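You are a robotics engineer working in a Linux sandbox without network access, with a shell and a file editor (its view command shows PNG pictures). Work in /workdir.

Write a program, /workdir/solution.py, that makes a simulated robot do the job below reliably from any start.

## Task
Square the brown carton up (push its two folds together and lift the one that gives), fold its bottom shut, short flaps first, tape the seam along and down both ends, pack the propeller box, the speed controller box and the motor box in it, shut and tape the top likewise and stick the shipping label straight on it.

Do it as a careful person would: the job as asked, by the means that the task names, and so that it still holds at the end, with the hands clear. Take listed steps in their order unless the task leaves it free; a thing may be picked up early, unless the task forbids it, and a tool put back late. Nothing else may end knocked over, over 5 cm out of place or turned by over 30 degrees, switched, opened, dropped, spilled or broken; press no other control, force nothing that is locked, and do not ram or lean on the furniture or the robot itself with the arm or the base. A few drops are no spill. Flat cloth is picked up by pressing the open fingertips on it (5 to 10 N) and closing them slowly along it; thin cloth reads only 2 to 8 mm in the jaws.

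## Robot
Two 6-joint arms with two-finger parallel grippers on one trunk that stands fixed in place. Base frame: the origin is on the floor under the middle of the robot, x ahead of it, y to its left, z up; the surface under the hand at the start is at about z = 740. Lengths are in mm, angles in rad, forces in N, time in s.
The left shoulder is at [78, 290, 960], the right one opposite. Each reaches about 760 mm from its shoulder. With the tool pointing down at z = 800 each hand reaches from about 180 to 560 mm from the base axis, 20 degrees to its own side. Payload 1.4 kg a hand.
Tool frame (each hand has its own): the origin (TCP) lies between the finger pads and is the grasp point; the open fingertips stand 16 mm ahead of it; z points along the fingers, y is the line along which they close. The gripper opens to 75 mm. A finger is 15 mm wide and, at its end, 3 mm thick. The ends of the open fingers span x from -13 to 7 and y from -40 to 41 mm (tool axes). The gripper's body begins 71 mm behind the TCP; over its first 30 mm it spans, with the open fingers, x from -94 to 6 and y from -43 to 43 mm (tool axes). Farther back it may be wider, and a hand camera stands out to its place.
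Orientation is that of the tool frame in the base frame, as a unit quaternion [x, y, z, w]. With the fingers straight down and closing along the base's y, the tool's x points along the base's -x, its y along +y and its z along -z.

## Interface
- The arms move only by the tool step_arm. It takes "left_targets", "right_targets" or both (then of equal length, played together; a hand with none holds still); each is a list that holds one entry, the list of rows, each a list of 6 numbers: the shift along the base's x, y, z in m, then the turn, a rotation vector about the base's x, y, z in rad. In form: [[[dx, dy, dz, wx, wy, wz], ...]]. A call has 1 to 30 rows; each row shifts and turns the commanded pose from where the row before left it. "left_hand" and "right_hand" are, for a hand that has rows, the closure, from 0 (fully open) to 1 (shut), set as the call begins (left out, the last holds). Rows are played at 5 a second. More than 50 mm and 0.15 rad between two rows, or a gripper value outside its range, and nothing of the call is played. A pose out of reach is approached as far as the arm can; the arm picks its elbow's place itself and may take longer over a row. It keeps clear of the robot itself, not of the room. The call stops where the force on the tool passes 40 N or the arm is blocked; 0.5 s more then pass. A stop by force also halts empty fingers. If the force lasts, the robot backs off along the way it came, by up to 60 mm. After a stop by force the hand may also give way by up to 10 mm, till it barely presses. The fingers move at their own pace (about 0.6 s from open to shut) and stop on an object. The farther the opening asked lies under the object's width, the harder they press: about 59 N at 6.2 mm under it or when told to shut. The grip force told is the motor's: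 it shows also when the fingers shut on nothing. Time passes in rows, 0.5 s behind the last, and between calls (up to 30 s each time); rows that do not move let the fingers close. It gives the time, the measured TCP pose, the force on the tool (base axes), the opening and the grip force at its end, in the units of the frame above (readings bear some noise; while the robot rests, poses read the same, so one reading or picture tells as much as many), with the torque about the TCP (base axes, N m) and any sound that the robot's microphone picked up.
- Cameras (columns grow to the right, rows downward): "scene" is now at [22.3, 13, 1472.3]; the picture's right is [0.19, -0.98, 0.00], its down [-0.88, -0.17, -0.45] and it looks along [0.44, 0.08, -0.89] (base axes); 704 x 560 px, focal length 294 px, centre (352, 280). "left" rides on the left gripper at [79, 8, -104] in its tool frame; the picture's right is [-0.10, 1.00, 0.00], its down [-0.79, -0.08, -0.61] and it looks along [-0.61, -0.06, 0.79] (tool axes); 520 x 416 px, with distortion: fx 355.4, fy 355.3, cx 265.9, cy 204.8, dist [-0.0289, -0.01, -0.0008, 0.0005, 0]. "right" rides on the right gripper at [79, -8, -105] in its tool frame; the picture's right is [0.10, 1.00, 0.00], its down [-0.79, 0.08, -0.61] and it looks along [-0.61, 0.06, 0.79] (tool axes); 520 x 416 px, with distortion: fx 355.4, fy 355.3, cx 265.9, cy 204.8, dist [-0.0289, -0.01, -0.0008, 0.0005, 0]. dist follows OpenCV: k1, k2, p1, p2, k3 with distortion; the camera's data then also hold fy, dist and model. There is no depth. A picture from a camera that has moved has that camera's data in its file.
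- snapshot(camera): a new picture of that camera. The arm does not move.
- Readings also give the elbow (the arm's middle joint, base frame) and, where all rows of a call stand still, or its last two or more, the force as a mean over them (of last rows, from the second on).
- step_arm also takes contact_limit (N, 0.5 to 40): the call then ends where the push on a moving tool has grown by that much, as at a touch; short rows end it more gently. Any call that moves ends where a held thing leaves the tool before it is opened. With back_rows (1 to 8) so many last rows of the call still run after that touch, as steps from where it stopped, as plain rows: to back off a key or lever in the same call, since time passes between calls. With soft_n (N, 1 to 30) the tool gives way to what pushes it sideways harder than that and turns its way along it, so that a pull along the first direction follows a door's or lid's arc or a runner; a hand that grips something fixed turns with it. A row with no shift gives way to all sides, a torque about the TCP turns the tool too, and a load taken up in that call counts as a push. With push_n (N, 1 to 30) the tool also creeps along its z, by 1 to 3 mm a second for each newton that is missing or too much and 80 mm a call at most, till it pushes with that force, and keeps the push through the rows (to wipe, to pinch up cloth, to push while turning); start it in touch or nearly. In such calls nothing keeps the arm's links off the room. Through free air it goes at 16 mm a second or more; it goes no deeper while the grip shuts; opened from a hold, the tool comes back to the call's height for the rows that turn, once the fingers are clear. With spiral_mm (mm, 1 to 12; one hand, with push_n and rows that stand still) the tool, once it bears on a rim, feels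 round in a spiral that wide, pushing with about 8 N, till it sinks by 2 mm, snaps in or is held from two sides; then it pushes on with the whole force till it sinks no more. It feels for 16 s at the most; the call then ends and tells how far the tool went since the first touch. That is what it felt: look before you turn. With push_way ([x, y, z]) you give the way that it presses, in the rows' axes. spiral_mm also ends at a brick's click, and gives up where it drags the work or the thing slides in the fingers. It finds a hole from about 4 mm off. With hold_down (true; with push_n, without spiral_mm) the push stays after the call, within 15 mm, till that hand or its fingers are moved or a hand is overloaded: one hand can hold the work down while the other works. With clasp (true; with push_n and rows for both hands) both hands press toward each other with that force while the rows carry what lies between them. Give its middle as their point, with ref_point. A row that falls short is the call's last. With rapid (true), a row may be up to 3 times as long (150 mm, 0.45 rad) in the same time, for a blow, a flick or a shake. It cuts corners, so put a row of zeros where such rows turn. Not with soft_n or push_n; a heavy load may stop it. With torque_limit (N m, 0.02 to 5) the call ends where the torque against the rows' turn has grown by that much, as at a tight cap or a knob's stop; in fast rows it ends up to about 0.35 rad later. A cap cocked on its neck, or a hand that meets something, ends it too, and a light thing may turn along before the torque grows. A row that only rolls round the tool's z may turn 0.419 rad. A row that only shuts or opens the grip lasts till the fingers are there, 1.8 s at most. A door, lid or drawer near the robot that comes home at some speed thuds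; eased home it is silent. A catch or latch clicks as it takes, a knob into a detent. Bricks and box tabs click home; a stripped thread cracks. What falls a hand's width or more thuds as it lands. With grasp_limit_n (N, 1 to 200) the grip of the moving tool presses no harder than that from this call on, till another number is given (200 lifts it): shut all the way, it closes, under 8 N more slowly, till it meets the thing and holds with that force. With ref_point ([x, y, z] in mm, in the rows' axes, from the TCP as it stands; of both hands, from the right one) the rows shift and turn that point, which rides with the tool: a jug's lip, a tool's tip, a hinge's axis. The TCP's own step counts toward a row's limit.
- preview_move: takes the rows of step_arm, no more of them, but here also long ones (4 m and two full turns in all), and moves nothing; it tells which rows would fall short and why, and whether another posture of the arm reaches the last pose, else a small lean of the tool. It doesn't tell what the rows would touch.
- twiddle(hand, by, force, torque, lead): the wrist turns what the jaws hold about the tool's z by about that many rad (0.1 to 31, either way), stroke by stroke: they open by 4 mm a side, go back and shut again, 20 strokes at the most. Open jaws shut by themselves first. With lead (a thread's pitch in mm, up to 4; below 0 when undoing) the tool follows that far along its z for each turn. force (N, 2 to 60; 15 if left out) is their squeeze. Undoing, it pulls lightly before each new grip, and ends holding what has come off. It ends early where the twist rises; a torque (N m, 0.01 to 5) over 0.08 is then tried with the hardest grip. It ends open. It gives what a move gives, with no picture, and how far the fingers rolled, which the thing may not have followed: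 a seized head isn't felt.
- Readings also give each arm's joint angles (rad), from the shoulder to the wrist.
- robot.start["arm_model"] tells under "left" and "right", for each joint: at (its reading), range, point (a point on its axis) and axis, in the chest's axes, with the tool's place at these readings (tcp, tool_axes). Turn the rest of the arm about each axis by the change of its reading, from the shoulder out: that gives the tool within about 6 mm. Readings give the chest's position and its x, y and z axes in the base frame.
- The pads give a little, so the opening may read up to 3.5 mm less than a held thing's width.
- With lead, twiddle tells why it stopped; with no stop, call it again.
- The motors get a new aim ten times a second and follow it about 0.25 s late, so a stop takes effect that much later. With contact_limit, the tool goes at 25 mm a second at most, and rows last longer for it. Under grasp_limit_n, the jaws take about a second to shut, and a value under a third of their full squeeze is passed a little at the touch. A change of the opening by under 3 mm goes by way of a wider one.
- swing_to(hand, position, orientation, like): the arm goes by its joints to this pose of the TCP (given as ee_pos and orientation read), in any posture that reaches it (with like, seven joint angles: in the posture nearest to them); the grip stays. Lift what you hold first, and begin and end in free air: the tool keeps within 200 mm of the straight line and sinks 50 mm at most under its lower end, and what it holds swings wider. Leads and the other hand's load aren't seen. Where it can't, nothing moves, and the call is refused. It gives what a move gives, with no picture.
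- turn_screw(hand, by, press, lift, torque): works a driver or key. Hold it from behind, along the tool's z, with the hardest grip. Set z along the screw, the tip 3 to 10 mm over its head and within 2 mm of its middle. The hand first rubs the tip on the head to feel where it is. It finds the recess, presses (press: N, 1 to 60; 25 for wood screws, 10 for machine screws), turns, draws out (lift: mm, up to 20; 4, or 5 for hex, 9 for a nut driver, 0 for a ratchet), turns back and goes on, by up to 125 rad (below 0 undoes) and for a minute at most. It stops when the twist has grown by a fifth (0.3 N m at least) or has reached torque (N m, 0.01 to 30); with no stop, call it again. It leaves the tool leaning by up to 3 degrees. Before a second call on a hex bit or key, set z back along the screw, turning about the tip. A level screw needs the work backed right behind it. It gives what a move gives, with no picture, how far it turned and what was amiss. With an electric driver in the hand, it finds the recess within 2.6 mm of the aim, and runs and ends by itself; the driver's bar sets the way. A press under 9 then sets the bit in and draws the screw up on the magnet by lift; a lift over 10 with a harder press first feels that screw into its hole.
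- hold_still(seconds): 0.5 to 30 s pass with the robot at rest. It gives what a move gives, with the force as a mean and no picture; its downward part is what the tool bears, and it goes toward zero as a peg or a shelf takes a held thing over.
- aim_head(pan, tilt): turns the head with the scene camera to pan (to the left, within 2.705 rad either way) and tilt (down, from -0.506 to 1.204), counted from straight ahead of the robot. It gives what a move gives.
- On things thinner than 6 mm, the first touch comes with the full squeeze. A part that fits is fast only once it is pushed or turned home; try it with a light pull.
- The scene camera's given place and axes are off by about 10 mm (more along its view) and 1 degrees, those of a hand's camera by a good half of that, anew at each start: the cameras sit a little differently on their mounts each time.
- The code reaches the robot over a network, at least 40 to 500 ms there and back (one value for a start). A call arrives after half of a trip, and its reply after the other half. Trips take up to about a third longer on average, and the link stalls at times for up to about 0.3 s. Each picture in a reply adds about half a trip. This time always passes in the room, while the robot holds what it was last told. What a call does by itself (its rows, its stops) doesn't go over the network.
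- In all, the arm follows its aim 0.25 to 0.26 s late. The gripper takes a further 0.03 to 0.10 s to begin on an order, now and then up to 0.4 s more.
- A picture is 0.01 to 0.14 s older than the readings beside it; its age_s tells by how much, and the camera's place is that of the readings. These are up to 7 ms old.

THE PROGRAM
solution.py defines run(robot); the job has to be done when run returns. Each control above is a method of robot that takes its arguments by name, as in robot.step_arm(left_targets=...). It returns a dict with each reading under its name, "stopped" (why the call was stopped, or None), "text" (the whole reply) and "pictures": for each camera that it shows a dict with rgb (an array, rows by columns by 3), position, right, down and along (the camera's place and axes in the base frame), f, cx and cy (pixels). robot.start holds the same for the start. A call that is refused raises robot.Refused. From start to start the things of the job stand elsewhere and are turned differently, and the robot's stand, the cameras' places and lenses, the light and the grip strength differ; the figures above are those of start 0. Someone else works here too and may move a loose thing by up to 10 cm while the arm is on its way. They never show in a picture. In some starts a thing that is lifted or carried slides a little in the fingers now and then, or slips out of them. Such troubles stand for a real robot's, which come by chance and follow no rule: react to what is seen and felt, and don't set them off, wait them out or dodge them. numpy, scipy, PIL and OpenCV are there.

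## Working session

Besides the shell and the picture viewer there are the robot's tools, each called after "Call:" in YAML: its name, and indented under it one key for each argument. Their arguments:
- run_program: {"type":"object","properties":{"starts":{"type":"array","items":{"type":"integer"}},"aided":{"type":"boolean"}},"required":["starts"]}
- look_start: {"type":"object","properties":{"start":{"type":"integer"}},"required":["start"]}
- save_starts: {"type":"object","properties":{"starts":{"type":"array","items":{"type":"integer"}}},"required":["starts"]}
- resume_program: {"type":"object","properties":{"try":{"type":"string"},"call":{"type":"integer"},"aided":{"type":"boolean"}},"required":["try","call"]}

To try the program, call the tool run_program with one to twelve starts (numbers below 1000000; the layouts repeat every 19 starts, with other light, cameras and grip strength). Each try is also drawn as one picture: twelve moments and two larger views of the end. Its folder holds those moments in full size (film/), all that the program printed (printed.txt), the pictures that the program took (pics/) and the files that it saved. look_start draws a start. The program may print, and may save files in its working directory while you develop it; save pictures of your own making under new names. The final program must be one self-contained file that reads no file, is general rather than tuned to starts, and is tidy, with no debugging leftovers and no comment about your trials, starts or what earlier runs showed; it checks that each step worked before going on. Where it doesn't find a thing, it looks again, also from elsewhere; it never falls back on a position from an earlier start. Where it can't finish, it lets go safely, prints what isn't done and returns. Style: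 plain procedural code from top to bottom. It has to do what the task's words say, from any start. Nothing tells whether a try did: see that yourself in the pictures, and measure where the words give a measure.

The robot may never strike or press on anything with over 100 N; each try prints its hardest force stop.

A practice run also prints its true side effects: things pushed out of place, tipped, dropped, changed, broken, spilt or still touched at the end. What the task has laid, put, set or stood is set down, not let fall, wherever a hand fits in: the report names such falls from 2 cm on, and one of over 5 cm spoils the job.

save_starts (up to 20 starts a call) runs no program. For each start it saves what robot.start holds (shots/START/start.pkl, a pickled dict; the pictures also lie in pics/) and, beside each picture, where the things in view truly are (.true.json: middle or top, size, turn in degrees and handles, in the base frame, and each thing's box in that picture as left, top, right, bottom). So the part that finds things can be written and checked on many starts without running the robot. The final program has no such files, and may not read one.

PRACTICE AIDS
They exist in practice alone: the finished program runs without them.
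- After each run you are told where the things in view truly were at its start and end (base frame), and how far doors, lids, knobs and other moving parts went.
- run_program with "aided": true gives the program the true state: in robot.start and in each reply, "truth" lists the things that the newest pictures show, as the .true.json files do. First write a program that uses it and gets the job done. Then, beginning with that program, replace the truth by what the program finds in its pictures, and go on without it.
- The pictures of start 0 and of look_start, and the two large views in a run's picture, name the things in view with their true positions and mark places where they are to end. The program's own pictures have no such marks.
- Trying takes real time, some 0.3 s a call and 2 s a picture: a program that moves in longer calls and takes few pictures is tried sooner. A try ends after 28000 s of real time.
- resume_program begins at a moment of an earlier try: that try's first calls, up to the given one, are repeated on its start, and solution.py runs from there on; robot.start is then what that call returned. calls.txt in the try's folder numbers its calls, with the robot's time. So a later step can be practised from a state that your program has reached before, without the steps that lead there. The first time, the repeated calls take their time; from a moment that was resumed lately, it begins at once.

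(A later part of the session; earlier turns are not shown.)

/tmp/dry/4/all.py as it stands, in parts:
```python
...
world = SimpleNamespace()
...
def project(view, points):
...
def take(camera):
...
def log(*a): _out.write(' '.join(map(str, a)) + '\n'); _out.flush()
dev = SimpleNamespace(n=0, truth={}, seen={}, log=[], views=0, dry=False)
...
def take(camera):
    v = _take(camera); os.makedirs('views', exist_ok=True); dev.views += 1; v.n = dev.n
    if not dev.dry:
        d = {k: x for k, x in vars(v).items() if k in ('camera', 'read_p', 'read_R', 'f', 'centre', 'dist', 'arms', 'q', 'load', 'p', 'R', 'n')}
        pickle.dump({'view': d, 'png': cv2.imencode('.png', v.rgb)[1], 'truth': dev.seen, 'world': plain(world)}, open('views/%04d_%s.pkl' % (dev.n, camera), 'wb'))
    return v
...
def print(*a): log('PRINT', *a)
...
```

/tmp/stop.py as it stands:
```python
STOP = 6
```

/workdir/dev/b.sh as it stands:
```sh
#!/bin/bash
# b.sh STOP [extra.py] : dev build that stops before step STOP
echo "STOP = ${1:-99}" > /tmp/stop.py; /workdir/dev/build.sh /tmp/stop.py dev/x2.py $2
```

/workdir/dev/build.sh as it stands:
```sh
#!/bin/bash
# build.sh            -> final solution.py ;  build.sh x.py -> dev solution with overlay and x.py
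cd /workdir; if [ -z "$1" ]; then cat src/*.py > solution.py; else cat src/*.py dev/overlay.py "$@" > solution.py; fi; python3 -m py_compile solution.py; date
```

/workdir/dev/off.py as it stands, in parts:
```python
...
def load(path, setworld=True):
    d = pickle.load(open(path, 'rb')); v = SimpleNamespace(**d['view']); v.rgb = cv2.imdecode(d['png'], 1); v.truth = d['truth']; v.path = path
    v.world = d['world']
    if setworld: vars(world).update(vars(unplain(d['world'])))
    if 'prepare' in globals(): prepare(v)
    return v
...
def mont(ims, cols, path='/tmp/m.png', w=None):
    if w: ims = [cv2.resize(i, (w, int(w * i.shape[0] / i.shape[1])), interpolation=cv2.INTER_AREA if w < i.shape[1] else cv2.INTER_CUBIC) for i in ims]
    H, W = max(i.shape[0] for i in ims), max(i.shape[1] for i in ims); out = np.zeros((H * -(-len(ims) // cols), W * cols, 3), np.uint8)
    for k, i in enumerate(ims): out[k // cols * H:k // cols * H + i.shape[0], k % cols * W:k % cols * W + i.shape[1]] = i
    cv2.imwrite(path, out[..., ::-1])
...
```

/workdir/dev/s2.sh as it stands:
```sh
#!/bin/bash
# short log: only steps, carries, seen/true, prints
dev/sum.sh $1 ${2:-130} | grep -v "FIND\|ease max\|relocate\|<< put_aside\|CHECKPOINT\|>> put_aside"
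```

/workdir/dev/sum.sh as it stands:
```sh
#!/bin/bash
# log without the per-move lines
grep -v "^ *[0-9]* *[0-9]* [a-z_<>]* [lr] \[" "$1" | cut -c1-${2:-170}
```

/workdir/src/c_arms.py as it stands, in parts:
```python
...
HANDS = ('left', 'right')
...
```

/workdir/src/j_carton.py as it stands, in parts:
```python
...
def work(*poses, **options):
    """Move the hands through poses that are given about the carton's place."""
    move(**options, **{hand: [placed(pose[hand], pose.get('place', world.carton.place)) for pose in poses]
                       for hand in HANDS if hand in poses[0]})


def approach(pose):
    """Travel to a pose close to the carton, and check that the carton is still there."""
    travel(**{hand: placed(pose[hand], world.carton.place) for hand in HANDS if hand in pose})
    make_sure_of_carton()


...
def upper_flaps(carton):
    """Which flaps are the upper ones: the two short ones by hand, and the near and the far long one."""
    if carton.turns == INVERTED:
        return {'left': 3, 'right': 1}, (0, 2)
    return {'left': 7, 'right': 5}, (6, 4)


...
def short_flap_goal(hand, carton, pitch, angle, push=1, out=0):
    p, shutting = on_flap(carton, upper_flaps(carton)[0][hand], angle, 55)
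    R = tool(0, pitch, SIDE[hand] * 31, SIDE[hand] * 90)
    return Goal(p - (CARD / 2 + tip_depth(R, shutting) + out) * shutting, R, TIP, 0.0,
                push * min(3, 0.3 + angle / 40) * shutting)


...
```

View /tmp/m.png

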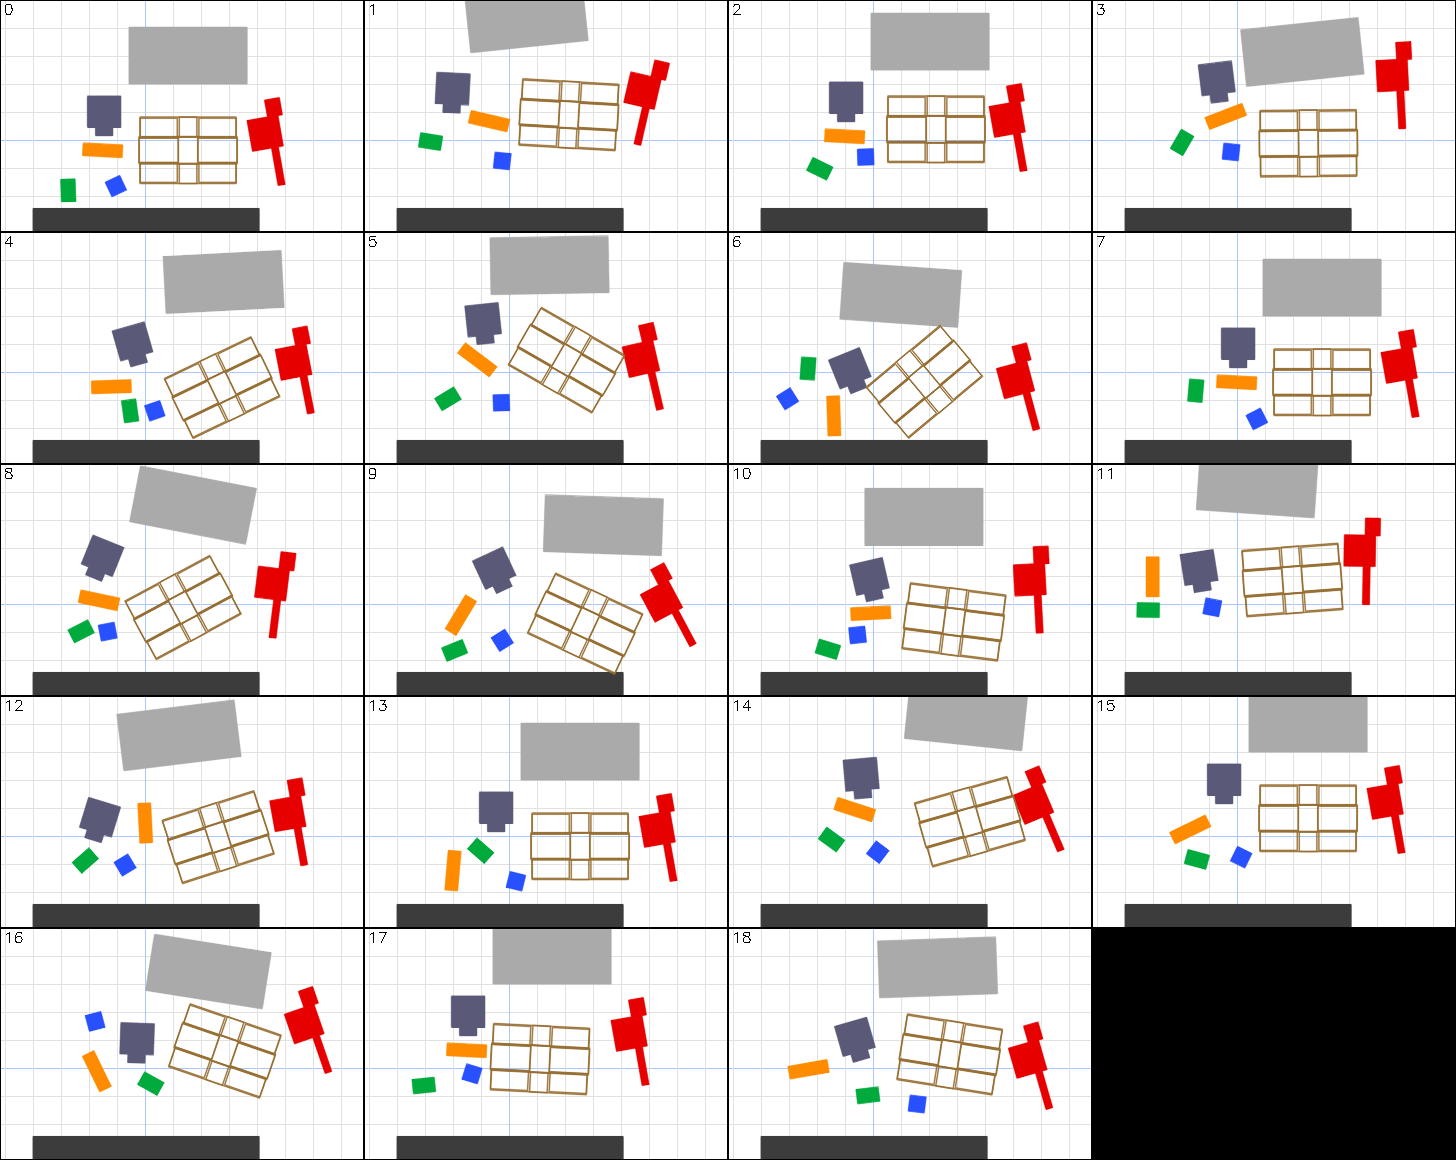

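```bash
cd /workdir && for s in 11 17; do echo == $s; dev/s2.sh runs/044_start$s/out.txt | sed 's/known.*err/err/; s/ q 0.*//' | grep -v SEEN | cut -c1-110 | head -40; done; sed -n '/^ 199  >> arrange/,/SEEN/p' runs/044_start8/out.txt | cut -c1-150 | head -20; sed -n '/^ 110  >> pick/,/PRINT/p' runs/044_start8/out.txt | cut -c1-150
```

```text
== 11
STEP 0 find the things cpu 1
STEP 1 square the carton up cpu 14
  70  >> arrange squaring
  70  >> carry 0 squaring
  71  >> pick tape gun right
  76  >> put tape gun right [ 500. -645.   20.]
        TRUE T0 [ 487.4 -194.     4.4] wall 2 flaps [0 0 0 0 0 0 0 0] err [-11.2  -1.   -0.2]
  88  >> pick motor box left
  94  >> put motor box left [395. 195. -90.]
        TRUE T0 [ 487.4 -194.     4.4] wall 2 flaps [0 0 0 0 0 0 0 0] err [-11.6  -1.   -0.2]
        TRUE T0 [ 482.6 -199.8    7.3] wall 2 flaps [0 0 0 0 0 0 0 0] err [-11.8  -0.7  -0.1]
 119  >> carry 0 squaring
        TRUE T0 [ 471.3 -209.4   14.6] wall 2 flaps [0 0 0 0 0 0 0 0] err [-12.   -0.6  -0.1]
 134  >> carry 0 squaring
        TRUE T0 [ 433.6 -236.7   12.3] wall 2 flaps [0 0 0 0 0 0 0 0] err [-12.1  -0.1  -0.1]
      << arrange [15, -22, 0]
PRINT square the carton up: a hand has slipped off its fold
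 169  >> withdraw
        TRUE T0 [ 417.4 -196.5   16. ] wall 16 flaps [0 0 0 0 0 0 0 0] err [-10.3  -0.9  -0.1]
 175  >> arrange squaring
      << arrange [15, -22, 0]
        TRUE T0 [ 404.5 -135.7   15.5] wall 86 flaps [0 0 0 1 0 0 0 0] err [-10.6  -0.5  -0.1]
STEP 2 stand it on its head cpu 40
 201  >> carry 0
        TRUE T0 [450.8 -98.4  20.1] wall 86 flaps [0 0 0 0 0 0 1 0] err [-10.4  -1.1   0. ]
 215  >> carry 0
        TRUE T0 [458.3 -96.5  16. ] wall 82 flaps [2 0 0 0 0 0 1 0] err [-10.6  -1.3   0.1]
 228  >> carry 0
        TRUE T0 [467.6 -94.8  11.3] wall 79 flaps [2 0 0 0 0 0 1 0] err [-10.7  -1.3   0.2]
 242  >> carry 1
        TRUE T0 [383.8 -91.   20.2] wall 78 flaps [2 1 2 1 0 0 0 1] err [-9.6 -1.  -0.1]
 257  >> carry 0
        TRUE T0 [416.5 -90.4   2.7] wall 79 flaps [2 1 2 1 0 0 0 1] err [-10.  -1.   0.]
 270  >> carry 1
        TRUE T0 [316.1 -78.2  54.4] wall 83 flaps [1 1 2 1 1 0 0 1] err [-9.6 -1.   0.1]
 286  >> carry 0
PRINT stand it on its head: there is no place for the carton
 286  >> withdraw
        TRUE T0 [316.  -78.3  54.5] wall 83 flaps [1 1 2 1 0 0 0 1] err [-9.4 -1.1  0. ]
 292  >> carry 0
== 17
STEP 0 find the things cpu 0
STEP 1 square the carton up cpu 14
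  71  >> arrange squaring
  71  >> carry 0 squaring
  72  >> pick motor box right
  82  >> put motor box right [ 325. -400.  -90.]
        TRUE T0 [ 433.5 -106.9   -2.9] wall 2 flaps [ 0 -1  0  0  0  0  0  0] err [-14.4   5.4   0.8]
  93  >> pick tape gun right
 100  >> put tape gun right [ 450. -695.   10.]
      !! right hand : row 1 (row 1: the arm can't take that pose from this posture; short by 0.0 mm and 0.052 
PRINT square the carton up: the right hand could not follow its way
 107  >> withdraw
        TRUE T0 [ 433.4 -106.9   -2.8] wall 2 flaps [ 0 -1  0  0  0  0  0  0] err [-14.7   5.5   0.8]
 113  >> arrange squaring
 113  >> carry 0 squaring
 114  >> pick motor box right
PRINT square the carton up: the fingers have missed the motor box
 121  >> withdraw
        TRUE T0 [ 433.5 -106.9   -2.9] wall 2 flaps [3 0 0 0 0 0 0 0] err [-15.    5.5   1. ]
 127  >> arrange squaring
 127  >> carry 0 squaring
 128  >> pick propeller box left
 137  >> put propeller box left [465. 230.  90.]
        TRUE T0 [ 433.5 -106.9   -2.9] wall 2 flaps [4 0 0 0 1 0 0 0] err [-15.4   5.6   1. ]
        TRUE T0 [430.4 -99.    3. ] wall 2 flaps [ 4  0  0  0  1  0  0 -1] err [-15.4   4.9   1. ]
 158  >> carry 0 squaring
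        TRUE T0 [430.4 -85.5  12.9] wall 2 flaps [ 5  0  0  0  1  0 -1  0] err [-15.9   4.7   1.1]
      << arrange [15, 0, 0]
        TRUE T0 [416.6 -24.7  13.4] wall 85 flaps [5 0 0 0 1 0 0 0] err [-15.8   4.9   0.6]
STEP 2 stand it on its head cpu 49
 197  >> carry 1
        TRUE T1 [453.1 -48.8   6.1] wall 86 flaps [0 0 0 0 2 0 0 0] err [-13.9   7.5   1.2]
STEP 3 fold the short bottom flaps cpu 56
 212  >> arrange short_folding long_folding
      << arrange [4]
        TRUE T1 [448.6 -56.6  25.9] wall 78 flaps [ -1  31 -10   8  -1  -1   0   0] err [-10.1   7.    0.8]
STEP 4 fold the long bottom flaps cpu 58
 223  >> arrange <lambda>
      << arrange [('left', 74, 90), ('left', 62, 90), None]
      !! stopped in row 14 (left hand): the held thing left the tool; the commanded pose is now the measured o
 199  >> arrange <lambda>
      ease max 1.25 at [405.5 -40.6  11.5], n>0.7: 1 of 1
      << arrange [('left', 74, 90), ('left', 62, 90), None]
 200  415 approach l [306.  92. 975.] e [0.3 0.6 1. ] [-0.2 -0.   0.3] F [ 0.3 -1.1 -0.7] w34
 202  418 work l [318.  31. 957.] e [ 0.4  0.2 -4.6] [0.3 0.9 0.2] F [-0.5  0.6  0.7] w34
 203  420 bend_long_fl l [318.  31. 957.] e [ 0.6 -0.2 -4.2] [0.3 0.9 0.2] F [-0.5  0.6  0.5] w3
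 204  422 work l [318.  31. 957.] e [-0.2  0.1 -6.9] [0.5 1.5 0.1] F [-0.6  0.8 -8.1] w3
 206  431 work l [364.  40. 922.] e [61.9  0.3 49.4] [ -4.4 -31.    8.3] F [ -5.9  -3.4 -23.4] w4
 207  435 work l [351.  38. 944.] e [23.9 -3.1 26.5] [ -3.1 -13.6  -0. ] F [-4.   0.9 -8.5] w3
 208  437 bend_long_fl l [351.  38. 944.] e [3.2 0.4 8.5] [-0.7 -3.4 -0. ] F [-0.7 -0.2 -2.4] w24
 209  439 work l [350. 101. 957.] e [ 3.3 -2.4 -0.6] [ 0.2 -1.  -0.2] F [-1.1  2.8  0.6] w24
 210  443 park l [ 329.  324. 1000.] e [-0.7 -1.8  2.6] [-0.5 -0.5 -0.3] F [ 0.3  0.4 -1.8] w24
 211    FIND scene motor box None q 0.01 err None
 211    SEEN T1 [375.8 -15.9  -5.4] wall 88 flaps [ 1 81  1 82  0  2  1  1] q 0.3975130391240116
 110  >> pick propeller box left
 111  218 pick l [407. 130. 815.] e [ 0.9  1.7 -1.4] [-1. -0.  1.] F [-1.  -1.3  3.1] w65
 112    FIND left propeller box [ 414.5  172.3 -102. ] q 0.73 err [-0.5  4.3  0. ]
 113  221 pick l [415. 167. 750.] e [-2.8  1.6 -3.1] [-0.4  0.4  1.1] F [-0.3 -0.7  2.5] w65
 114  222 settle l [415. 167. 750.] e [0.8 1.4 0.4] [-0.3 -0.  -0.1] F [-0.5 -0.8  1.4] w65
 115  226 pick l [415. 167. 750.] e [3.1 1.4 0.8] [-0.3 -0.4 -0.2] F [-0.8 -0.9  1.4] w43
      !! stopped in row 8 (left hand): the held thing left the tool; the commanded pose is now the measured one
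 116  229 pick l [415. 167. 810.] e [1.7 0.7 2.3] [ 0.1  0.  -0.4] F [ 0.  -0.  -0.8] w26
PRINT square the carton up: stopped in row 8 (left hand): the held thing left the tool; the commanded pose is now the measured one
```

```bash
cd /workdir && sed -n '/^ 205    SEEN/,/PRINT/p' runs/044_start15/out.txt | grep -v FIND | cut -c1-150; ls runs/044_start8/views | tr '\n' ' ' | cut -c 400-1200; head -12 runs/044_start13/out.txt | cut -c1-150
```

```text
 205    SEEN T0 [ 484.2 -170.     1.9] wall 86 flaps [ 2  2 -1  0  1  0  2  1] q 0.5160614256925803
        TRUE T0 [ 480.4 -162.     2.5] wall 85 flaps [0 0 0 0 1 0 0 1] known 11110010 res 1.1 err [ 3.8 -8.1 -0.6]
      ease max 0.85 at [ 385. -220.  -20.], n>0.7: 27 of 103
 206  397 approach r [ 477. -305.  841.] e [-2.7  1.6  5.6] [0.6 1.7 0.8] F [5.5 0.4 2.3] w52
 206  397 approach l [468. -36. 841.] e [-6.5  1.9 -5.7] [0.8 0.3 0.4] F [ 5.3 -2.7 -3.2] w52
 208  399 work l [468. -52. 831.] e [-3.5  3.7 -1.5] [ 0.4 -0.5  0.9] F [ 7.4 -5.2 -5.3] w52
 208  399 work r [ 476. -289.  831.] e [-4.1  1.2  4.1] [0.7 2.  1.1] F [6.5 1.5 2.2] w52
 209  400 settle l [468. -52. 831.] e [-0.5 -2.   3.3] [-0.7 -0.7  0.3] F [ 1.4 -0.3 -1.4] w52
 209  400 settle r [ 476. -289.  831.] e [-3.1  2.2  0.7] [ 0.4  0.3 -0.1] F [-0.6 -0.5 -0.6] w52
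 210  401 work l [469. -62. 831.] e [ 4.3 -1.7  9.1] [-0.9 -1.5  0.6] F [-0.1 -0.9 -0.7] w52
 210  401 work r [ 476. -279.  831.] e [-1.  -0.5  1.5] [ 0.6  0.3 -0.6] F [-0.6  1.2 -1.1] w52
 211  403 work l [469. -62. 831.] e [ 2.9 -3.3  8.3] [-1.  -1.4  0.3] F [-0.2 -4.1 -0.3] w52
 211  403 work r [ 476. -279.  831.] e [-0.8  1.7  0.7] [ 0.4  0.3 -0.5] F [-2.5  3.7 -0.4] w52
 213  413 work l [403.  14. 881.] e [-6.5 -5.5  5.7] [-0.4 -0.  -0.2] F [ 0.6 -2.2  1.7] w52
 213  413 work r [ 403. -204.  881.] e [ 30.3   7.4 -11.2] [ 2.1 -3.9 -1.8] F [-5.1  1.4  3.4] w52
 214  414 work l [403.  14. 866.] e [-6.6 -6.6  9.7] [-1.7  0.3 -0.2] F [ 0.5 -2.8 -0.6] w52
 214  414 work r [ 403. -204.  866.] e [ 24.6   7.8 -14.9] [ 1.9 -2.4 -2. ] F [-4.5  1.1  3.7] w52
 215  416 work l [403.  24. 871.] e [-2.4 -0.3  4.9] [-0.1 -0.2 -0.1] F [ 0.2  0.2 -0.3] w52
 215  416 work r [ 403. -214.  871.] e [ 21.2  -0.8 -19. ] [-0.7 -1.6 -1.4] F [-3.  -1.9  4.9] w52
 216  417 work l [403.  40. 881.] e [-0.9 -0.4  3.8] [-0.2 -0.3  0.2] F [-0.2  0.2 -0.3] w52
 216  417 work r [ 403. -230.  881.] e [ 21.5  -2.9 -20.6] [-0.9 -1.7 -1.5] F [-3.1 -1.1  4.7] w52
 217  422 park l [ 329.  324. 1000.] e [-5.6  0.8  2.9] [ 0.7  0.2 -0.2] F [ 0.8  0.2 -2.6] w52
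 217  422 park r [ 294. -435. 1000.] e [-0.7  2.2  6.9] [-0.1 -1.3 -0.4] F [ 0.6 -0.6 -4.5] w52
 218    SEEN T1 [399.5 -93.   17.7] wall 70 flaps [2 3 2 2 2 0 2 1] q 0.44172524565704685
        TRUE T1 [393.6 -85.5  18.3] wall 71 flaps [0 1 0 1 2 0 2 0] known 11110101 res 0.9 err [ 5.9 -7.5 -0.5]
CHECKPOINT step 3 call 219
STEP 3 fold the short bottom flaps cpu 61
 219  >> arrange short_folding long_folding
      ease max 0.82 at [399.5 -93.   17.7], n>0.7: 1 of 1
      << arrange [4]
 220  430 approach r [ 430. -225.  960.] e [-1.6  1.6  7.4] [ 0.7  1.2 -0.7] F [ 1.3  0.6 -3.6] w0
 220  430 approach l [369.  41. 959.] e [-4.7  1.7 -2.7] [ 1.  -0.1 -0.2] F [0.5 1.1 1.3] w0
 222  432 work l [368.  26. 958.] e [-4.   2.9 -3.9] [0.9 0.1 0.4] F [0.2 0.8 1.4] w0
 222  432 work r [ 431. -210.  959.] e [-0.5  1.7  8.3] [ 1.   1.1 -0.5] F [ 1.3  1.1 -4.5] w0
 223  435 work l [366. -29. 942.] e [-4.1 13.1  4.2] [ 1.9 -0.4  1.1] F [ 1.2 -3.2 -4.5] w0
 223  435 work r [ 433. -156.  942.] e [-2.  -4.8 11.1] [ 0.6  2.1 -1.4] F [ 1.7  5.  -9.2] w0
 224  438 work l [366. -47. 902.] e [-0.7 31.4 -2.3] [ 5.6 -0.   3.1] F [ 0.5 -4.7 -6.5] w0
 224  438 work r [ 433. -139.  902.] e [ -3.6 -10.7  28.7] [ 0.3  0.8 -1.9] F [  2.8   6.4 -17.8] w0
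 225  440 work l [366. -35. 868.] e [ 1.5 22.6 28.2] [ 3.2 -2.3  2.9] F [  5.3  -5.7 -18.1] w0
 225  440 work r [ 433. -151.  868.] e [-0.6 -1.4 41. ] [ 2.  -0.6 -0.9] F [  3.7   3.3 -19.5] w0
 226  444 work l [366. -40. 928.] e [-4.8  6.3 -2.5] [ 1.9 -0.7  0.3] F [ 1.1  0.4 -0. ] w0
 226  444 work r [ 433. -146.  928.] e [-0.1 -5.7  8.9] [-0.7  0.6 -0.4] F [ 1.3  2.6 -4.6] w0
 227  445 work l [366. -30. 951.] e [-4.7  4.3 -2.4] [ 1.2 -0.5  0.1] F [0.7 0.7 0.4] w0
 227  445 work r [ 433. -156.  951.] e [-2.1 -4.2  6.5] [-0.6  1.2 -0.3] F [ 1.5  2.1 -3.7] w0
 228  451 park l [ 329.  324. 1000.] e [-5.2  1.4 -2.4] [ 0.7  1.5 -0.3] F [ 0.7 -0.   0.8] w0
 228  451 park r [ 294. -435. 1000.] e [0.2 1.  7.6] [ 0.1 -1.1 -0.8] F [ 1.  -0.3 -4.9] w0
 229    SEEN T1 [ 460.6 -234.9   40.2] wall 71 flaps [3 3 1 3 0 0 1 0] q 0.512854200513239
        TRUE T1 [ 455.6 -227.2   40.9] wall 71 flaps [-14  -1  -1   9   0  -1   1   0] known 11111101 res 0.9 err [ 5.  -7.7 -0.6]
PRINT fold the short bottom flaps: the short flaps do not stay down
ight.pkl 0055_right.pkl 0057_right.pkl 0059_right.pkl 0061_scene.pkl 0063_scene.pkl 0064_scene.pkl 0066_scene.pkl 0068_scene.pkl 0069_scene.pkl 0070_scene.pkl 0071_scene.pkl 0073_scene.pkl 0075_right.pkl 0090_scene.pkl 0091_scene.pkl 0093_right.pkl 0109_scene.pkl 0110_scene.pkl 0112_left.pkl 0122_scene.pkl 0124_scene.pkl 0137_scene.pkl 0139_scene.pkl 0170_scene.pkl 0173_scene.pkl 0187_scene.pkl 0190_scene.pkl 0198_scene.pkl 0201_scene.pkl 0211_scene.pkl 0217_scene.pkl 0219_scene.pkl 0229_scene.pkl 0231_scene.pkl 0241_scene.pkl 0247_scene.pkl 0249_scene.pkl 0260_scene.pkl 0262_scene.pkl 0272_scene.pkl 0278_scene.pkl 0280_scene.pkl 0290_scene.pkl 0292_scene.pkl 0302_scene.pkl 0308_scene.pkl 0310_scene.pkl 0320_scene.pkl 0322_scene.pkl 0332_scene.pkl 
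STEP 0 find the things cpu 0
   2    4 park r [ 294. -435. 1000.] e [-1.4 -2.3 -0. ] [-0.6  0.4 -0.1] F [ 0.3  0.5 -0. ] w75
   2    4 park l [ 329.  324. 1000.] e [-0.3 -0.7  1.5] [-0.3 -0.5 -0.2] F [ 0.1 -0.1 -0.9] w75
   3    FIND scene tape gun [ 411.7 -524.3   10.6] q 0.75 err [22.7 16.7  0.6]
   5    FIND scene leaflet [ 630.3 -238.5    2. ] q 0.20 err None
   6    FIND scene label feeder [513.7  63.6   1.2] q 0.48 err [12.7 13.6  1.2]
   7    FIND scene propeller box [289.8 211.2  -3. ] q 0.61 err [11.8  7.2  2. ]
   8    FIND scene speed controller box [361.6 116.   50.2] q 0.47 err [12.6 11.   1.2]
   9    FIND scene motor box None q 0.32 err None
  10   10 park r [ 107. -566. 1000.] e [-3.8  2.   3.3] [-1.2  1.1 -0.1] F [ 0.3 -0.2 -2.4] w75
  10   10 park l [ 324.  356. 1000.] e [-0.2 -1.2  0.7] [-0.2 -0.7 -0. ] F [-0.3  0.2 -0.4] w75
  11    FIND scene motor box None q 0.32 err None
```

```bash
cd /workdir && cat dev/e16.py dev/e18.py | cut -c1-220; grep -n "def shortflaps" -A22 dev/lib2.py | cut -c1-220; grep -i "flap" runs/031*/out.txt | cut -c1-220 | head -40; sed -n '/^ 188  >> arrange/,/SEEN/p' runs/044_start8/out.txt | grep -v FIND | cut -c1-150
```

```text
def run(robot):
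    begin(robot,'030',20); m=S.mem; yaw=yawof(m['R'])-5; K={'left':3,'right':1}
    for h in HANDS: ref(h,MID)
    R={'left':endtool('left',yaw,33,3),'right':endtool('right',yaw,30,6)}
    def at(t,f=1,back=0,r=55): return {h:onflap(K[h],t,r,0,R[h],f*min(3,.3+2.2*t/90),back) for h in HANDS}
    def path(ts,**k): P=[at(t,**k) for t in ts]; believe(flaps={1:ts[-1],3:ts[-1]}); return {h:[p[h] for p in P] for h in HANDS}
    jgo(**{h:(g[0]+40*UP,g[1]) for h,g in at(0,0,25).items()},left_hand=1,right_hand=1); go(**at(0,0,12))
    for a,b in ((0,30),(30,60),(60,90),(90,120),(120,138)):
        go(**path(np.linspace(a,b,4)),step=6,still=2); see('f%d'%b)
    snap('left','l'); snap('right','r')
    go(**path(np.linspace(138,70,6),f=0),step=10,still=2); see('b')
def run(robot):
    begin(robot,'031',16); m=S.mem
    go(**{h:(S.goal[h][0]+[0,-25*SIDE[h],75],) for h in HANDS},step=15)
    jgo(right=([400,-400,980],lean(0,30)),left=([400,70,1010],endtool('left',10,50,10)))
    pinchfold(0,72,42,'n'); pinchfold(2,72,42,'f')
    C: [ 439.4 -111.7  859. ] yaw 12.3 up [ -0.  -89.9   0.1] wall 81.5 flaps 0 12 0 14 1? -0 0 0 res 0.5
    C: [ 439.3 -112.   859. ] yaw 13.0 up [  0. -90.   0.] wall 80.8 flaps -5 36 -4 42 1? -0 1 0 res 0.6
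    C: [ 444.8 -111.1  858.9] yaw 12.9 up [ -0.  -89.9  -0.1] wall 81.5 flaps -10 57 -9 58 1? -0 5 0 res 0.7
    C: [ 446.7 -118.   859. ] yaw 12.9 up [  0. -90.  -0.] wall 87.2 flaps -1 125 -1 118 1? -0 6 0 res 0.5
    C: [ 446.5 -118.   859. ] yaw 12.8 up [ -0.  -89.9   0. ] wall 87.2 flaps -1 141 -1 143 3 -0 6? 0 res 0.5
    C: [ 443.5 -118.7  859.1] yaw 12.8 up [ -0. -90.   0.] wall 87.2 flaps -1 81 -1 82 2 -0 6? 0 res 0.7
 188  >> arrange short_folding long_folding
      ease max 1.25 at [402.9 -40.4  11.7], n>0.7: 1 of 1
      << arrange [4]
 189  387 approach r [ 430. -176.  959.] e [-0.8  1.8  1.7] [-0.   0.1 -0.1] F [ 0.3 -0.7  0.5] w0
 189  387 approach l [376.  95. 959.] e [-0.   0.5 -3.1] [0.1 0.9 0.4] F [-0.1 -0.4  0.4] w0
 191  389 work l [379.  80. 958.] e [ 0.9  0.4 -2.2] [0.2 0.6 0.1] F [-0.1 -0.4  0.4] w0
 191  389 work r [ 427. -161.  958.] e [-0.9  0.8  0.2] [0.  0.3 0.1] F [ 0.3 -0.2  0.1] w0
 192  392 work l [388.  26. 942.] e [ 1.2 17.6 -3.9] [2.9 0.8 1.7] F [-0.  -5.  -2.6] w0
 192  392 work r [ 418. -107.  942.] e [  2.1 -15.9  -1. ] [-2.9 -0.2 -1.6] F [-0.5  4.4 -2.4] w0
 193  395 work l [391.  10. 902.] e [ 7.9 16.5 11.5] [ 1.7 -1.4  2.1] F [ 0.7 -5.5 -9.4] w0
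 193  395 work r [415. -90. 902.] e [  7.1 -11.4  11.5] [-1.4 -2.1 -1.6] F [ 0.1  3.2 -7.8] w0
 194  398 work l [389.  21. 868.] e [-3.7  2.5 -5.6] [0.9 1.1 0. ] F [-0.3  2.4 -0.4] w0
 194  398 work r [ 417. -102.  868.] e [-0.2 -1.6  0.7] [-0.8 -0.4  0.1] F [ 0.5 -2.4 -1.2] w0
 195  401 work l [389.  16. 928.] e [-0.5  0.3 -0.6] [-0.1  0.4 -0.3] F [ 0.1 -0.4 -0.4] w0
 195  401 work r [416. -97. 928.] e [-1.2  4.4 -1.1] [0.6 0.4 0.5] F [ 0.2 -1.   0.8] w0
 196  402 work l [388.  26. 951.] e [-0.3 -0.  -0.1] [-0.1  0.4 -0.2] F [ 0.2 -0.4 -0.4] w0
 196  402 work r [ 418. -107.  951.] e [-0.7  3.9 -2.1] [0.4 0.4 0.4] F [ 0.1 -1.1  1.3] w0
 197  408 park r [ 294. -435. 1000.] e [-0.1  2.1  1.5] [-0.4 -0.1  0.3] F [-0.5 -1.2 -0.9] w0
 197  408 park l [ 329.  324. 1000.] e [-1.1  0.1 -4.5] [-0.2  1.1 -0.3] F [-0.1 -0.2  2.7] w0
 198    SEEN T1 [405.5 -40.6  11.5] wall 88 flaps [ 0 81  1 81  0  2  1  1] q 0.4475177549082242
```

```bash
cd /workdir && grep "flaps" runs/033*/out.txt | cut -c1-150 | head -20; grep -n "def pinchfold" -A22 dev/lib2.py | cut -c1-200; cat > /tmp/t.py <<'E'
exec(open('/workdir/dev/off.py').read())
ims=[]
for n in ('0190','0198','0201','0211'):
    v=load('/workdir/runs/044_start8/views/%s_scene.pkl'%n); c=project(v,np.array([390,-30,900.])).astype(int)
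    ims.append(v.rgb[max(c[1]-110,0):c[1]+90,c[0]-130:c[0]+130])
    print(n,[(k[13:],t.get('now')) for k,t in v.truth.items() if 'flap' in k or 'wall' in k])
mont(ims,2,w=620)
E
python3 /tmp/t.py
```

```text
    C: [ 443.5 -118.7  859.1] yaw 12.9 up [ -0.1 -89.9   0. ] wall 87.2 flaps -1 81 -1 81 2 -0? 2 0 res 0.7
    C: [ 447.7 -116.1  859.1] yaw 12.7 up [  0.  -89.9  -0.1] wall 89.4 flaps 19 81 -1 82 1 -0? 2? 0 res 0.6
    C: [ 462.7 -115.8  859. ] yaw 14.7 up [ -0. -90.   0.] wall 89.7 flaps 38 85 -1 86 1 -0? 2? 0 res 0.6
    C: [ 464.1 -115.8  859. ] yaw 13.0 up [  0.1 -89.8   0.1] wall 91.6 flaps 73 89 -1 88 1 -0? 2? 0 res 0.4
    C: [ 460.5 -111.6  859. ] yaw 9.4 up [  0.1 -89.9   0. ] wall 91.1 flaps 37 87 -1 84 0 -0? 2? 0 res 0.5
    C: [ 460.5 -111.6  859. ] yaw 9.4 up [  0.1 -89.9   0. ] wall 91.1 flaps 37 87 -1 84 0 -0? 2? 0 res 0.5
    C: [ 461.3 -112.2  859. ] yaw 9.8 up [  0.1 -89.9  -0.1] wall 91.1 flaps 37 87 18 84 0 -0? 2? 0 res 0.5
    C: [ 463.1 -110.5  859. ] yaw 9.8 up [  0.  -89.9  -0.1] wall 90.0 flaps 35 86 39 86 0 -0? 2? 0 res 0.5
    C: [ 467.4 -110.1  859. ] yaw 9.4 up [  0.1 -89.9  -0.1] wall 89.9 flaps 35 88 72 88 -0 -0? 2? 0 res 0.5
    C: [ 468.  -101.7  859. ] yaw 15.9 up [  0.1 -89.9   0.1] wall 89.8 flaps 35 86 38 85 1 -0? 2? 0 res 0.6
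266:def pinchfold(k,top,back,name='p'):
267-    m=S.mem; ref('left',ZERO); t0=m['flaps'][k]; near=arc(k,0,0,0)[0][0]<m['p'][0]; yaw=yawof(m['R']); c=arc(k,0,0,10)[0][1]>arc(k,0,0,0)[0][1]
268-    def at(t,f=0,out=0,tq=0):
269-        R=sidetool('left',yaw,-t if near else t,74,-1); return arc(k,t,50,85 if c else -85,0)[0]-out*R[:,2],R,-f*UP
270-    jgo(left=at(t0,0,75),left_hand=.55); go(left=at(t0),step=10,still=2); see(name+'0'); grip('left',1); go(left=at(t0,9))
271-    for a,b in ((t0,20),(20,40),(40,top)):
272-        believe(flaps={k:b}); go(left=[at(t,9) for t in np.linspace(a,b,4)[1:]],astep=.04,still=2); see(name+'%d'%b)
273-    believe(flaps={k:back}); go(left=[at(t,f) for t,f in zip(np.linspace(top,back,4)[1:],(6,3,1))],astep=.06); grip('left',.7); go(left=at(back,0,70),step=10); see(name+'e')
274-def axes():
275-    m=S.mem; yaw=yawof(m['R']); return m['p'].copy(),yaw,Rz(yaw*DEG)[:,0],Rz(yaw*DEG)[:,1]
276-def holdflaps(s=65,lam=50,flip=-1,F=14,ks=(0,2)):
277-    m=S.mem; c,yaw,W,L=axes(); ref('left',MID); R=sidetool('left',yaw,0,lam,flip); z0=c[2]+48+7.5*np.sin(lam*DEG)
278-    def at(t,dz=0,f=0): return np.r_[(c+s*L)[:2],z0+55*np.cos(t*DEG)+1.8*np.sin(t*DEG)+dz],R,-f*UP
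279-    jgo(left=at(36,60),left_hand=0); go(left=at(36,3),step=10,still=2); see('h0')
280-    for t in (45,55,65,75,90):
281-        believe(flaps={k:t for k in ks}); g=71.8-55*np.sin(t*DEG)+1.8*np.cos(t*DEG)
282-        go(left=at(t,0,F*np.sin(t*DEG)),left_hand=float(1-2*g/75),step=6,still=2); see('h%d'%t)
283-
284-def lowest(p,R):
285-    m=S.mem; return carton(p,R,m['wall'],m['flaps'])[...,2].min()
286-def pinch(k,R,name=None):
287-    m=S.mem; ref('left',ZERO); t=m['flaps'][k]; c=arc(k,0,0,10)[0][1]>arc(k,0,0,0)[0][1]; p=arc(k,t,50,85 if c else -85,0)[0]
288-    jgo(left=(p-75*R[:,2],R),left_hand=.5); go(left=(p,R),step=10,still=2); grip('left',1); see(name)
0190 [('left bottom flap', 0.8), ('right bottom flap', 0.8), ('left wall', 86.9), ('right wall', 86.9), ('back bottom flap', 0.0), ('front bottom flap', 0.0), ('back wall', 93.1), ('right top flap', -0.0), ('front top flap', 1.5), ('back top flap', 0.1)]
0198 [('left bottom flap', 75.4), ('right wall', 87.3), ('right bottom flap', 73.3), ('front bottom flap', -1.4), ('back bottom flap', -1.4), ('right top flap', -0.0), ('back wall', 92.7), ('front top flap', 0.2), ('back top flap', 1.9)]
0201 [('left bottom flap', 75.4), ('front bottom flap', -1.4), ('back bottom flap', -1.4), ('back wall', 92.7), ('right bottom flap', 73.3), ('front top flap', 0.2), ('back top flap', 1.9), ('right wall', 87.3), ('right top flap', -0.0)]
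0211 [('left bottom flap', 75.2), ('front bottom flap', 1.1), ('right wall', 87.9), ('right bottom flap', 72.9), ('back bottom flap', -1.2), ('right top flap', 0.6), ('back wall', 92.1), ('front top flap', 0.3), ('back top flap', 3.2)]
```

View /tmp/m.png

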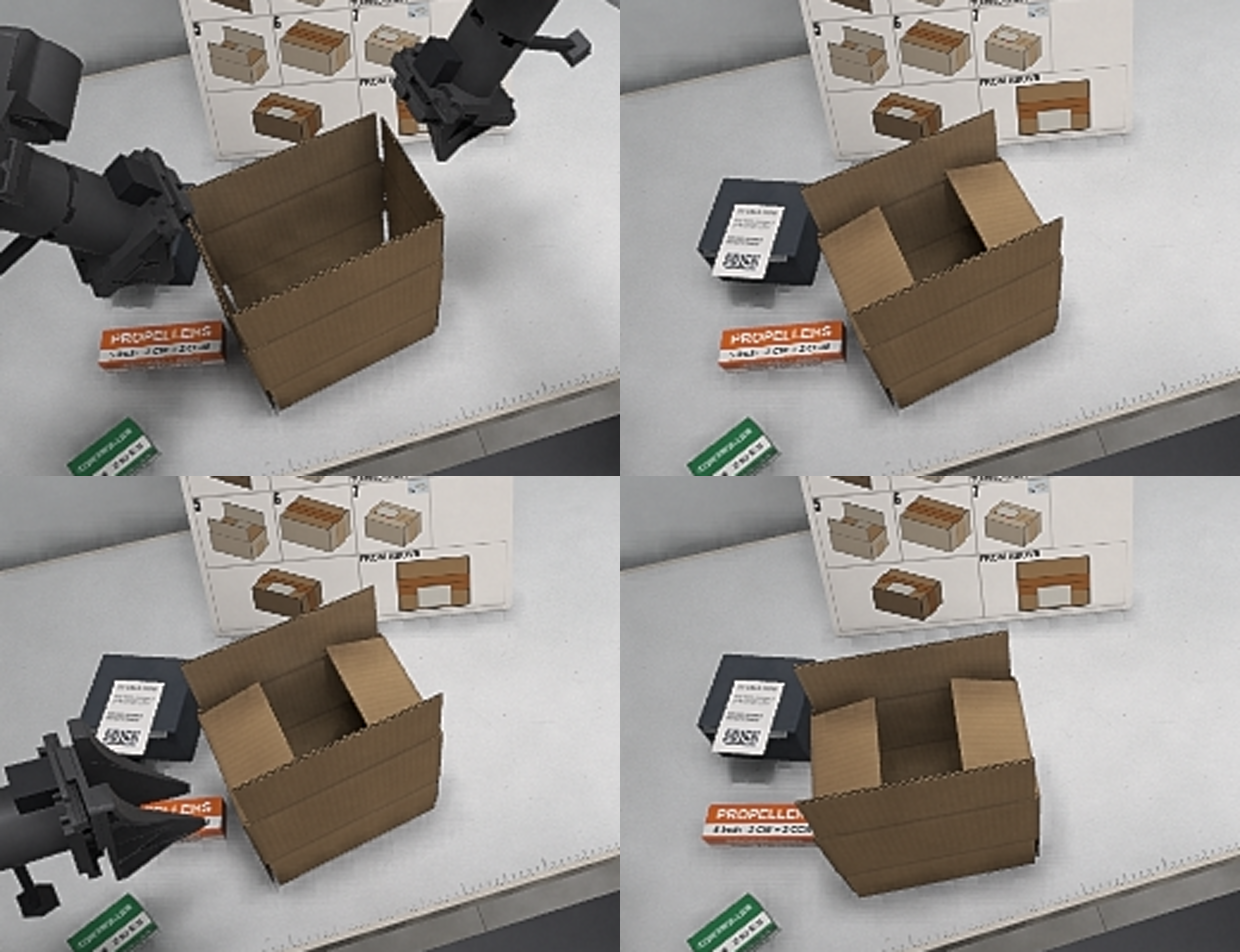

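```bash
cd /workdir && grep CHECKPOINT runs/044_start8/out.txt; cat > dev/x3.py <<'E'

def peek(tag=''):
    take('scene'); log('      PEEK', tag, [(k[13:].replace(' bottom flap','B').replace(' top flap','T'), t.get('now')) for k, t in sorted(dev.seen.items()) if 'flap' in k or 'left wall' in k or 'right wall' in k])
def exp():
    flaps = list(upper_flaps(world.carton)[0].values()); carton = world.carton
    def pose(angle, **options): return {hand: short_flap_goal(hand, carton, 4, angle, **options) for hand in HANDS}
    approach(pose(0, push=0, out=25)); work(pose(0, push=0, out=10)); first = 0
    for top, dwell in ((138, 2), (138, 2), (138, 28), (150, 2), (165, 2)):
        work(*[pose(a) for a in np.linspace(first, top, 10)], step=6, rest=dwell)
        if dwell > 2 or top > 140: peek('at %d' % top)
        work(*[pose(angle, push=0) for angle in np.linspace(top, 62, 7)[1:]], rest=3); peek('rest after %d/%d' % (top, dwell)); first = 66
    work(pose(62, push=0, out=25))
STEPS = STEPS[:3] + (('exp', exp),)
E
dev/b.sh 4 dev/x3.py
```

```text
CHECKPOINT step 1 call 72
CHECKPOINT step 2 call 171
CHECKPOINT step 3 call 188
CHECKPOINT step 4 call 199
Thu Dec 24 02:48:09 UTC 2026
```

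Call:
resume_program:
  try: "044_start8"
  call: 188
  aided: true

```text
start 8: the program ran to its end; ended at 457 s after 29 calls; force stops 0; side effects: none; picture: runs/045_start8/film.png
truly, at the start (base frame, mm): brown carton middle [356.0, -70.0, 742.0], turned -62.0 degrees; propeller box middle [415.0, 168.0, 754.0], turned -102.0 degrees; brown carton inside top [319.0, -90.0, 813.0], turned -62.0 degrees; speed controller box middle [304.0, 232.0, 753.0], turned -63.0 degrees; motor box middle [303.0, 137.0, 761.0], turned -79.0 degrees; shipping label middle [542.0, 168.0, 815.0], turned -112.0 degrees; brown carton left bottom flap middle [269.0, -77.0, 748.0], turned to 0.0 degrees (shut 90.0, open 0.0); brown carton front bottom flap middle [282.0, -110.0, 742.0], turned to 0.0 degrees (shut 90.0, open 0.0); brown carton left wall middle [339.0, -39.0, 748.0], turned to 2.0 degrees (shut 90.0, open 0.0); brown carton left top flap middle [409.0, -2.0, 748.0], turned to 0.0 degrees (shut 90.0, open 0.0); label feeder middle [572.0, 156.0, 777.0], turned -112.0 degrees; brown carton back bottom flap middle [348.0, -233.0, 751.0], turned to 0.0 degrees (shut 90.0, open 0.0); brown carton front top flap middle [430.0, -31.0, 742.0], turned to 0.0 degrees (shut 90.0, open 0.0); brown carton back wall middle [422.0, -194.0, 751.0], turned to 178.0 degrees (shut 90.0, open 0.0); brown carton back top flap middle [496.0, -154.0, 751.0], turned to 0.0 degrees (shut 90.0, open 0.0)
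truly, at the end (base frame, mm): brown carton middle [335.0, -49.0, 859.0], turned -79.0 degrees; propeller box middle [423.0, 161.0, 754.0], turned -102.0 degrees; brown carton inside top [405.0, -36.0, 901.0], turned -79.0 degrees; speed controller box middle [304.0, 232.0, 753.0], turned -63.0 degrees; motor box middle [567.0, -19.0, 761.0], turned 179.0 degrees; shipping label middle [542.0, 168.0, 815.0], turned -112.0 degrees; brown carton left wall middle [386.0, 66.0, 859.0], turned to 87.2 degrees (shut 90.0, open 0.0); brown carton left bottom flap middle [391.0, 31.0, 901.0], turned to 94.0 degrees (shut 90.0, open 0.0); brown carton left top flap middle [386.0, 66.0, 779.0], turned to 0.0 degrees (shut 90.0, open 0.0); brown carton right bottom flap middle [421.0, -109.0, 900.0], turned to 94.4 degrees (shut 90.0, open 0.0); brown carton front bottom flap middle [334.0, -50.0, 943.0], turned to -1.4 degrees (shut 90.0, open 0.0); label feeder middle [572.0, 156.0, 777.0], turned -112.0 degrees; red tape gun middle [416.0, -694.0, 769.0], turned 10.0 degrees; brown carton back bottom flap middle [478.0, -29.0, 943.0], turned to -1.4 degrees (shut 90.0, open 0.0); brown carton back wall middle [477.0, -29.0, 859.0], turned to 92.8 degrees (shut 90.0, open 0.0); brown carton front top flap middle [334.0, -49.0, 775.0], turned to -0.5 degrees (shut 90.0, open 0.0)
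truly, parts that move: brown carton left bottom flap turns from 90 (shut) to 0 (open) degrees: 0 at the start, 0 to 148.6 on the way, 94 at the end; brown carton front bottom flap turns from 90 (shut) to 0 (open) degrees: 0 at the start, -1.4 to 0 on the way, -1.4 at the end; brown carton left wall turns from 90 (shut) to 0 (open) degrees: 2 at the start, 2 to 135 on the way, 87.2 at the end; brown carton left top flap turns from 90 (shut) to 0 (open) degrees: 0 at the start, 0 to 0 on the way, 0 at the end; brown carton back bottom flap turns from 90 (shut) to 0 (open) degrees: 0 at the start, -1.5 to 0 on the way, -1.4 at the end; brown carton front top flap turns from 90 (shut) to 0 (open) degrees: 0 at the start, -1.1 to 4.1 on the way, -0.5 at the end; brown carton back wall turns from 90 (shut) to 0 (open) degrees: 178 at the start, 45 to 178 on the way, 92.8 at the end; brown carton back top flap turns from 90 (shut) to 0 (open) degrees: 0 at the start, 0 to 2.9 on the way, 2.2 at the end
```

```bash
cd /workdir; cut -c1-200 runs/045_start8/out.txt | sed "s/('back[^)]*), //g; s/('front[^)]*), //g; s/('[a-z]*T'[^)]*)//g"
```

```text
RESUMED /workdir/runs/044_start8/ckpt/03_0188_381.9.pkl
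STEP 3 exp cpu 1
 189  387 approach r [ 430. -178.  958.] e [0.6 1.8 1. ] [-0.  -0.1 -0. ] F [ 0.1 -0.7  0.7] w0
 189  387 approach l [376.  97. 958.] e [ 1.   0.9 -3.1] [0.  0.7 0.3] F [-0.3 -0.7  0.1] w0
 191  389 work l [378.  82. 958.] e [-0.5  1.5 -3. ] [0.3 0.8 0.2] F [-0.1 -0.5  0.3] w0
 191  389 work r [ 428. -163.  958.] e [-0.5  0.8 -1.6] [0.1 0.4 0. ] F [ 0.1 -0.3  0.6] w0
 193  396 work l [389.  21. 868.] e [-3.7  1.9 -5.7] [ 0.5  1.1 -0.3] F [-0.4  2.3 -0.7] w0
 193  396 work r [ 417. -102.  868.] e [ 0.4 -1.5 -1.6] [-1.1 -0.4  0.3] F [ 0.3 -2.8  0.1] w0
 194  400 work l [389.  17. 931.] e [-1.5  0.  -1.7] [ 0.   0.5 -0.1] F [0.1 0.1 0.3] w0
 194  400 work r [417. -98. 931.] e [-3.1  3.7 -1.1] [0.3 0.6 0.3] F [ 0.4 -1.2  1.2] w0
      PEEK rest after 138/2 [('leftB', 77.0), , ('left wall', 87.3), ('rightB', 76.1)]
 196  405 work l [389.  21. 868.] e [-4.6  2.8 -5.2] [1.  1.4 0. ] F [ 0.1  2.1 -0.9] w0
 196  405 work r [ 417. -102.  868.] e [-0.8 -1.6 -0.4] [-1.1 -0.1  0.1] F [ 0.6 -2.7 -0.5] w0
 197  409 work l [389.  17. 931.] e [-2.2 -1.6 -2.2] [ 0.1  0.6 -0.4] F [0.2 0.7 1. ] w0
 197  409 work r [417. -98. 931.] e [-2.3  4.   0.3] [0.4 0.3 0.5] F [ 0.4 -1.2  0.9] w0
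      PEEK rest after 138/2 [('leftB', 81.3), , ('left wall', 87.3), ('rightB', 79.3)]
 200  420 work l [389.  21. 868.] e [-6.8  4.1 -9.5] [1.3 1.9 0. ] F [-0.3  2.6  0.5] w0
 200  420 work r [ 417. -102.  868.] e [-0.6 -3.7 -3.4] [-1.2 -0.1 -0. ] F [ 0.1 -2.3 -0.1] w0
      PEEK at 138 [('leftB', 147.2), , ('left wall', 87.3), ('rightB', 143.1)]
 202  424 work l [389.  17. 931.] e [-1.9 -2.2 -0.4] [-0.2  0.3 -0.5] F [0.3 0.6 0.4] w0
 202  424 work r [417. -98. 931.] e [-0.5  2.5 -0.9] [-0.   0.3  0.3] F [ 0.3 -0.8  1.1] w0
      PEEK rest after 138/28 [('leftB', 88.5), , ('left wall', 87.3), ('rightB', 86.0)]
 204  429 work l [387.  29. 860.] e [-4.9 -2.  -2.5] [-0.2  0.8 -0.8] F [-0.   3.5 -0.6] w0
 204  429 work r [ 419. -110.  860.] e [-1.4  0.3  1.8] [-0.7  0.2 -0.3] F [ 1.  -3.3 -0.5] w0
      PEEK at 150 [('leftB', 148.6), , ('left wall', 87.3), ('rightB', 148.3)]
 206  433 work l [389.  17. 931.] e [ 0.1 -0.7 -0.6] [-0.   0.2 -0.2] F [0.  0.1 0.2] w0
 206  433 work r [417. -98. 931.] e [-3.   4.1 -0.2] [0.4 0.5 0.5] F [ 0.5 -1.2  0.9] w0
      PEEK rest after 150/2 [('leftB', 91.7), , ('left wall', 87.2), ('rightB', 91.8)]
 208  438 work l [385.  42. 852.] e [ -0.6 -14.4   6.4] [-2.4 -0.2 -1.3] F [ 0.3  5.4 -0.8] w0
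 208  438 work r [ 421. -122.  852.] e [-1.9 14.7 13.4] [2.7 0.1 0.4] F [ 2.1 -5.2 -3.1] w0
      PEEK at 165 [('leftB', 146.2), , ('left wall', 87.2), ('rightB', 144.2)]
 210  442 work l [389.  17. 931.] e [-1.5 -1.2 -1.1] [ 0.1  0.2 -0.3] F [0.2 0.6 0.7] w0
 210  442 work r [417. -98. 931.] e [-1.4  0.9 -0.1] [0.  0.2 0.3] F [ 0.2 -0.3  0.3] w0
      PEEK rest after 165/2 [('leftB', 94.0), , ('left wall', 87.2), ('rightB', 94.4)]
 212  444 work l [387.  29. 953.] e [-1.7 -2.7 -1.4] [-0.1  0.3 -0.3] F [0.1 1.  1. ] w0
 212  444 work r [ 419. -110.  953.] e [-1.6  0.9 -0.8] [-0.3  0.3  0.1] F [ 0.3 -0.6  1. ] w0
 212  >> withdraw
 213  446 withdraw l [386.  27. 952.] e [-0.1 -0.2  0.5] [-0.  0. -0.] F [ 0.1 -0.1 -0.2] w12
 214  448 withdraw l [ 378.   52. 1015.] e [ 1.5  0.7 14.5] [-1.4 -1.2 -0.8] F [ 1.4 -3.1 -5.9] w12
 215  450 withdraw r [ 417. -110.  953.] e [ 0.  -0.1  1.4] [ 0.3 -0.  -0.2] F [ 0.   0.3 -0.9] w12
 216  452 withdraw r [ 419. -135. 1016.] e [ 2.5  2.1 13.5] [ 1.6 -1.7  0.1] F [ 0.4  1.3 -5.3] w12
 217  457 park l [ 329.  324. 1000.] e [ 0.3  1.5 15.2] [ 0.8 -1.6 -0.8] F [ 2.2  0.1 -9.6] w12
 217  457 park r [ 294. -435. 1000.] e [ 1.6  1.5 12.7] [-2.   0.1  0.6] F [-0.1 -3.9 -9. ] w12
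ALL DONE
END time 457 calls 217 cpu 2
```

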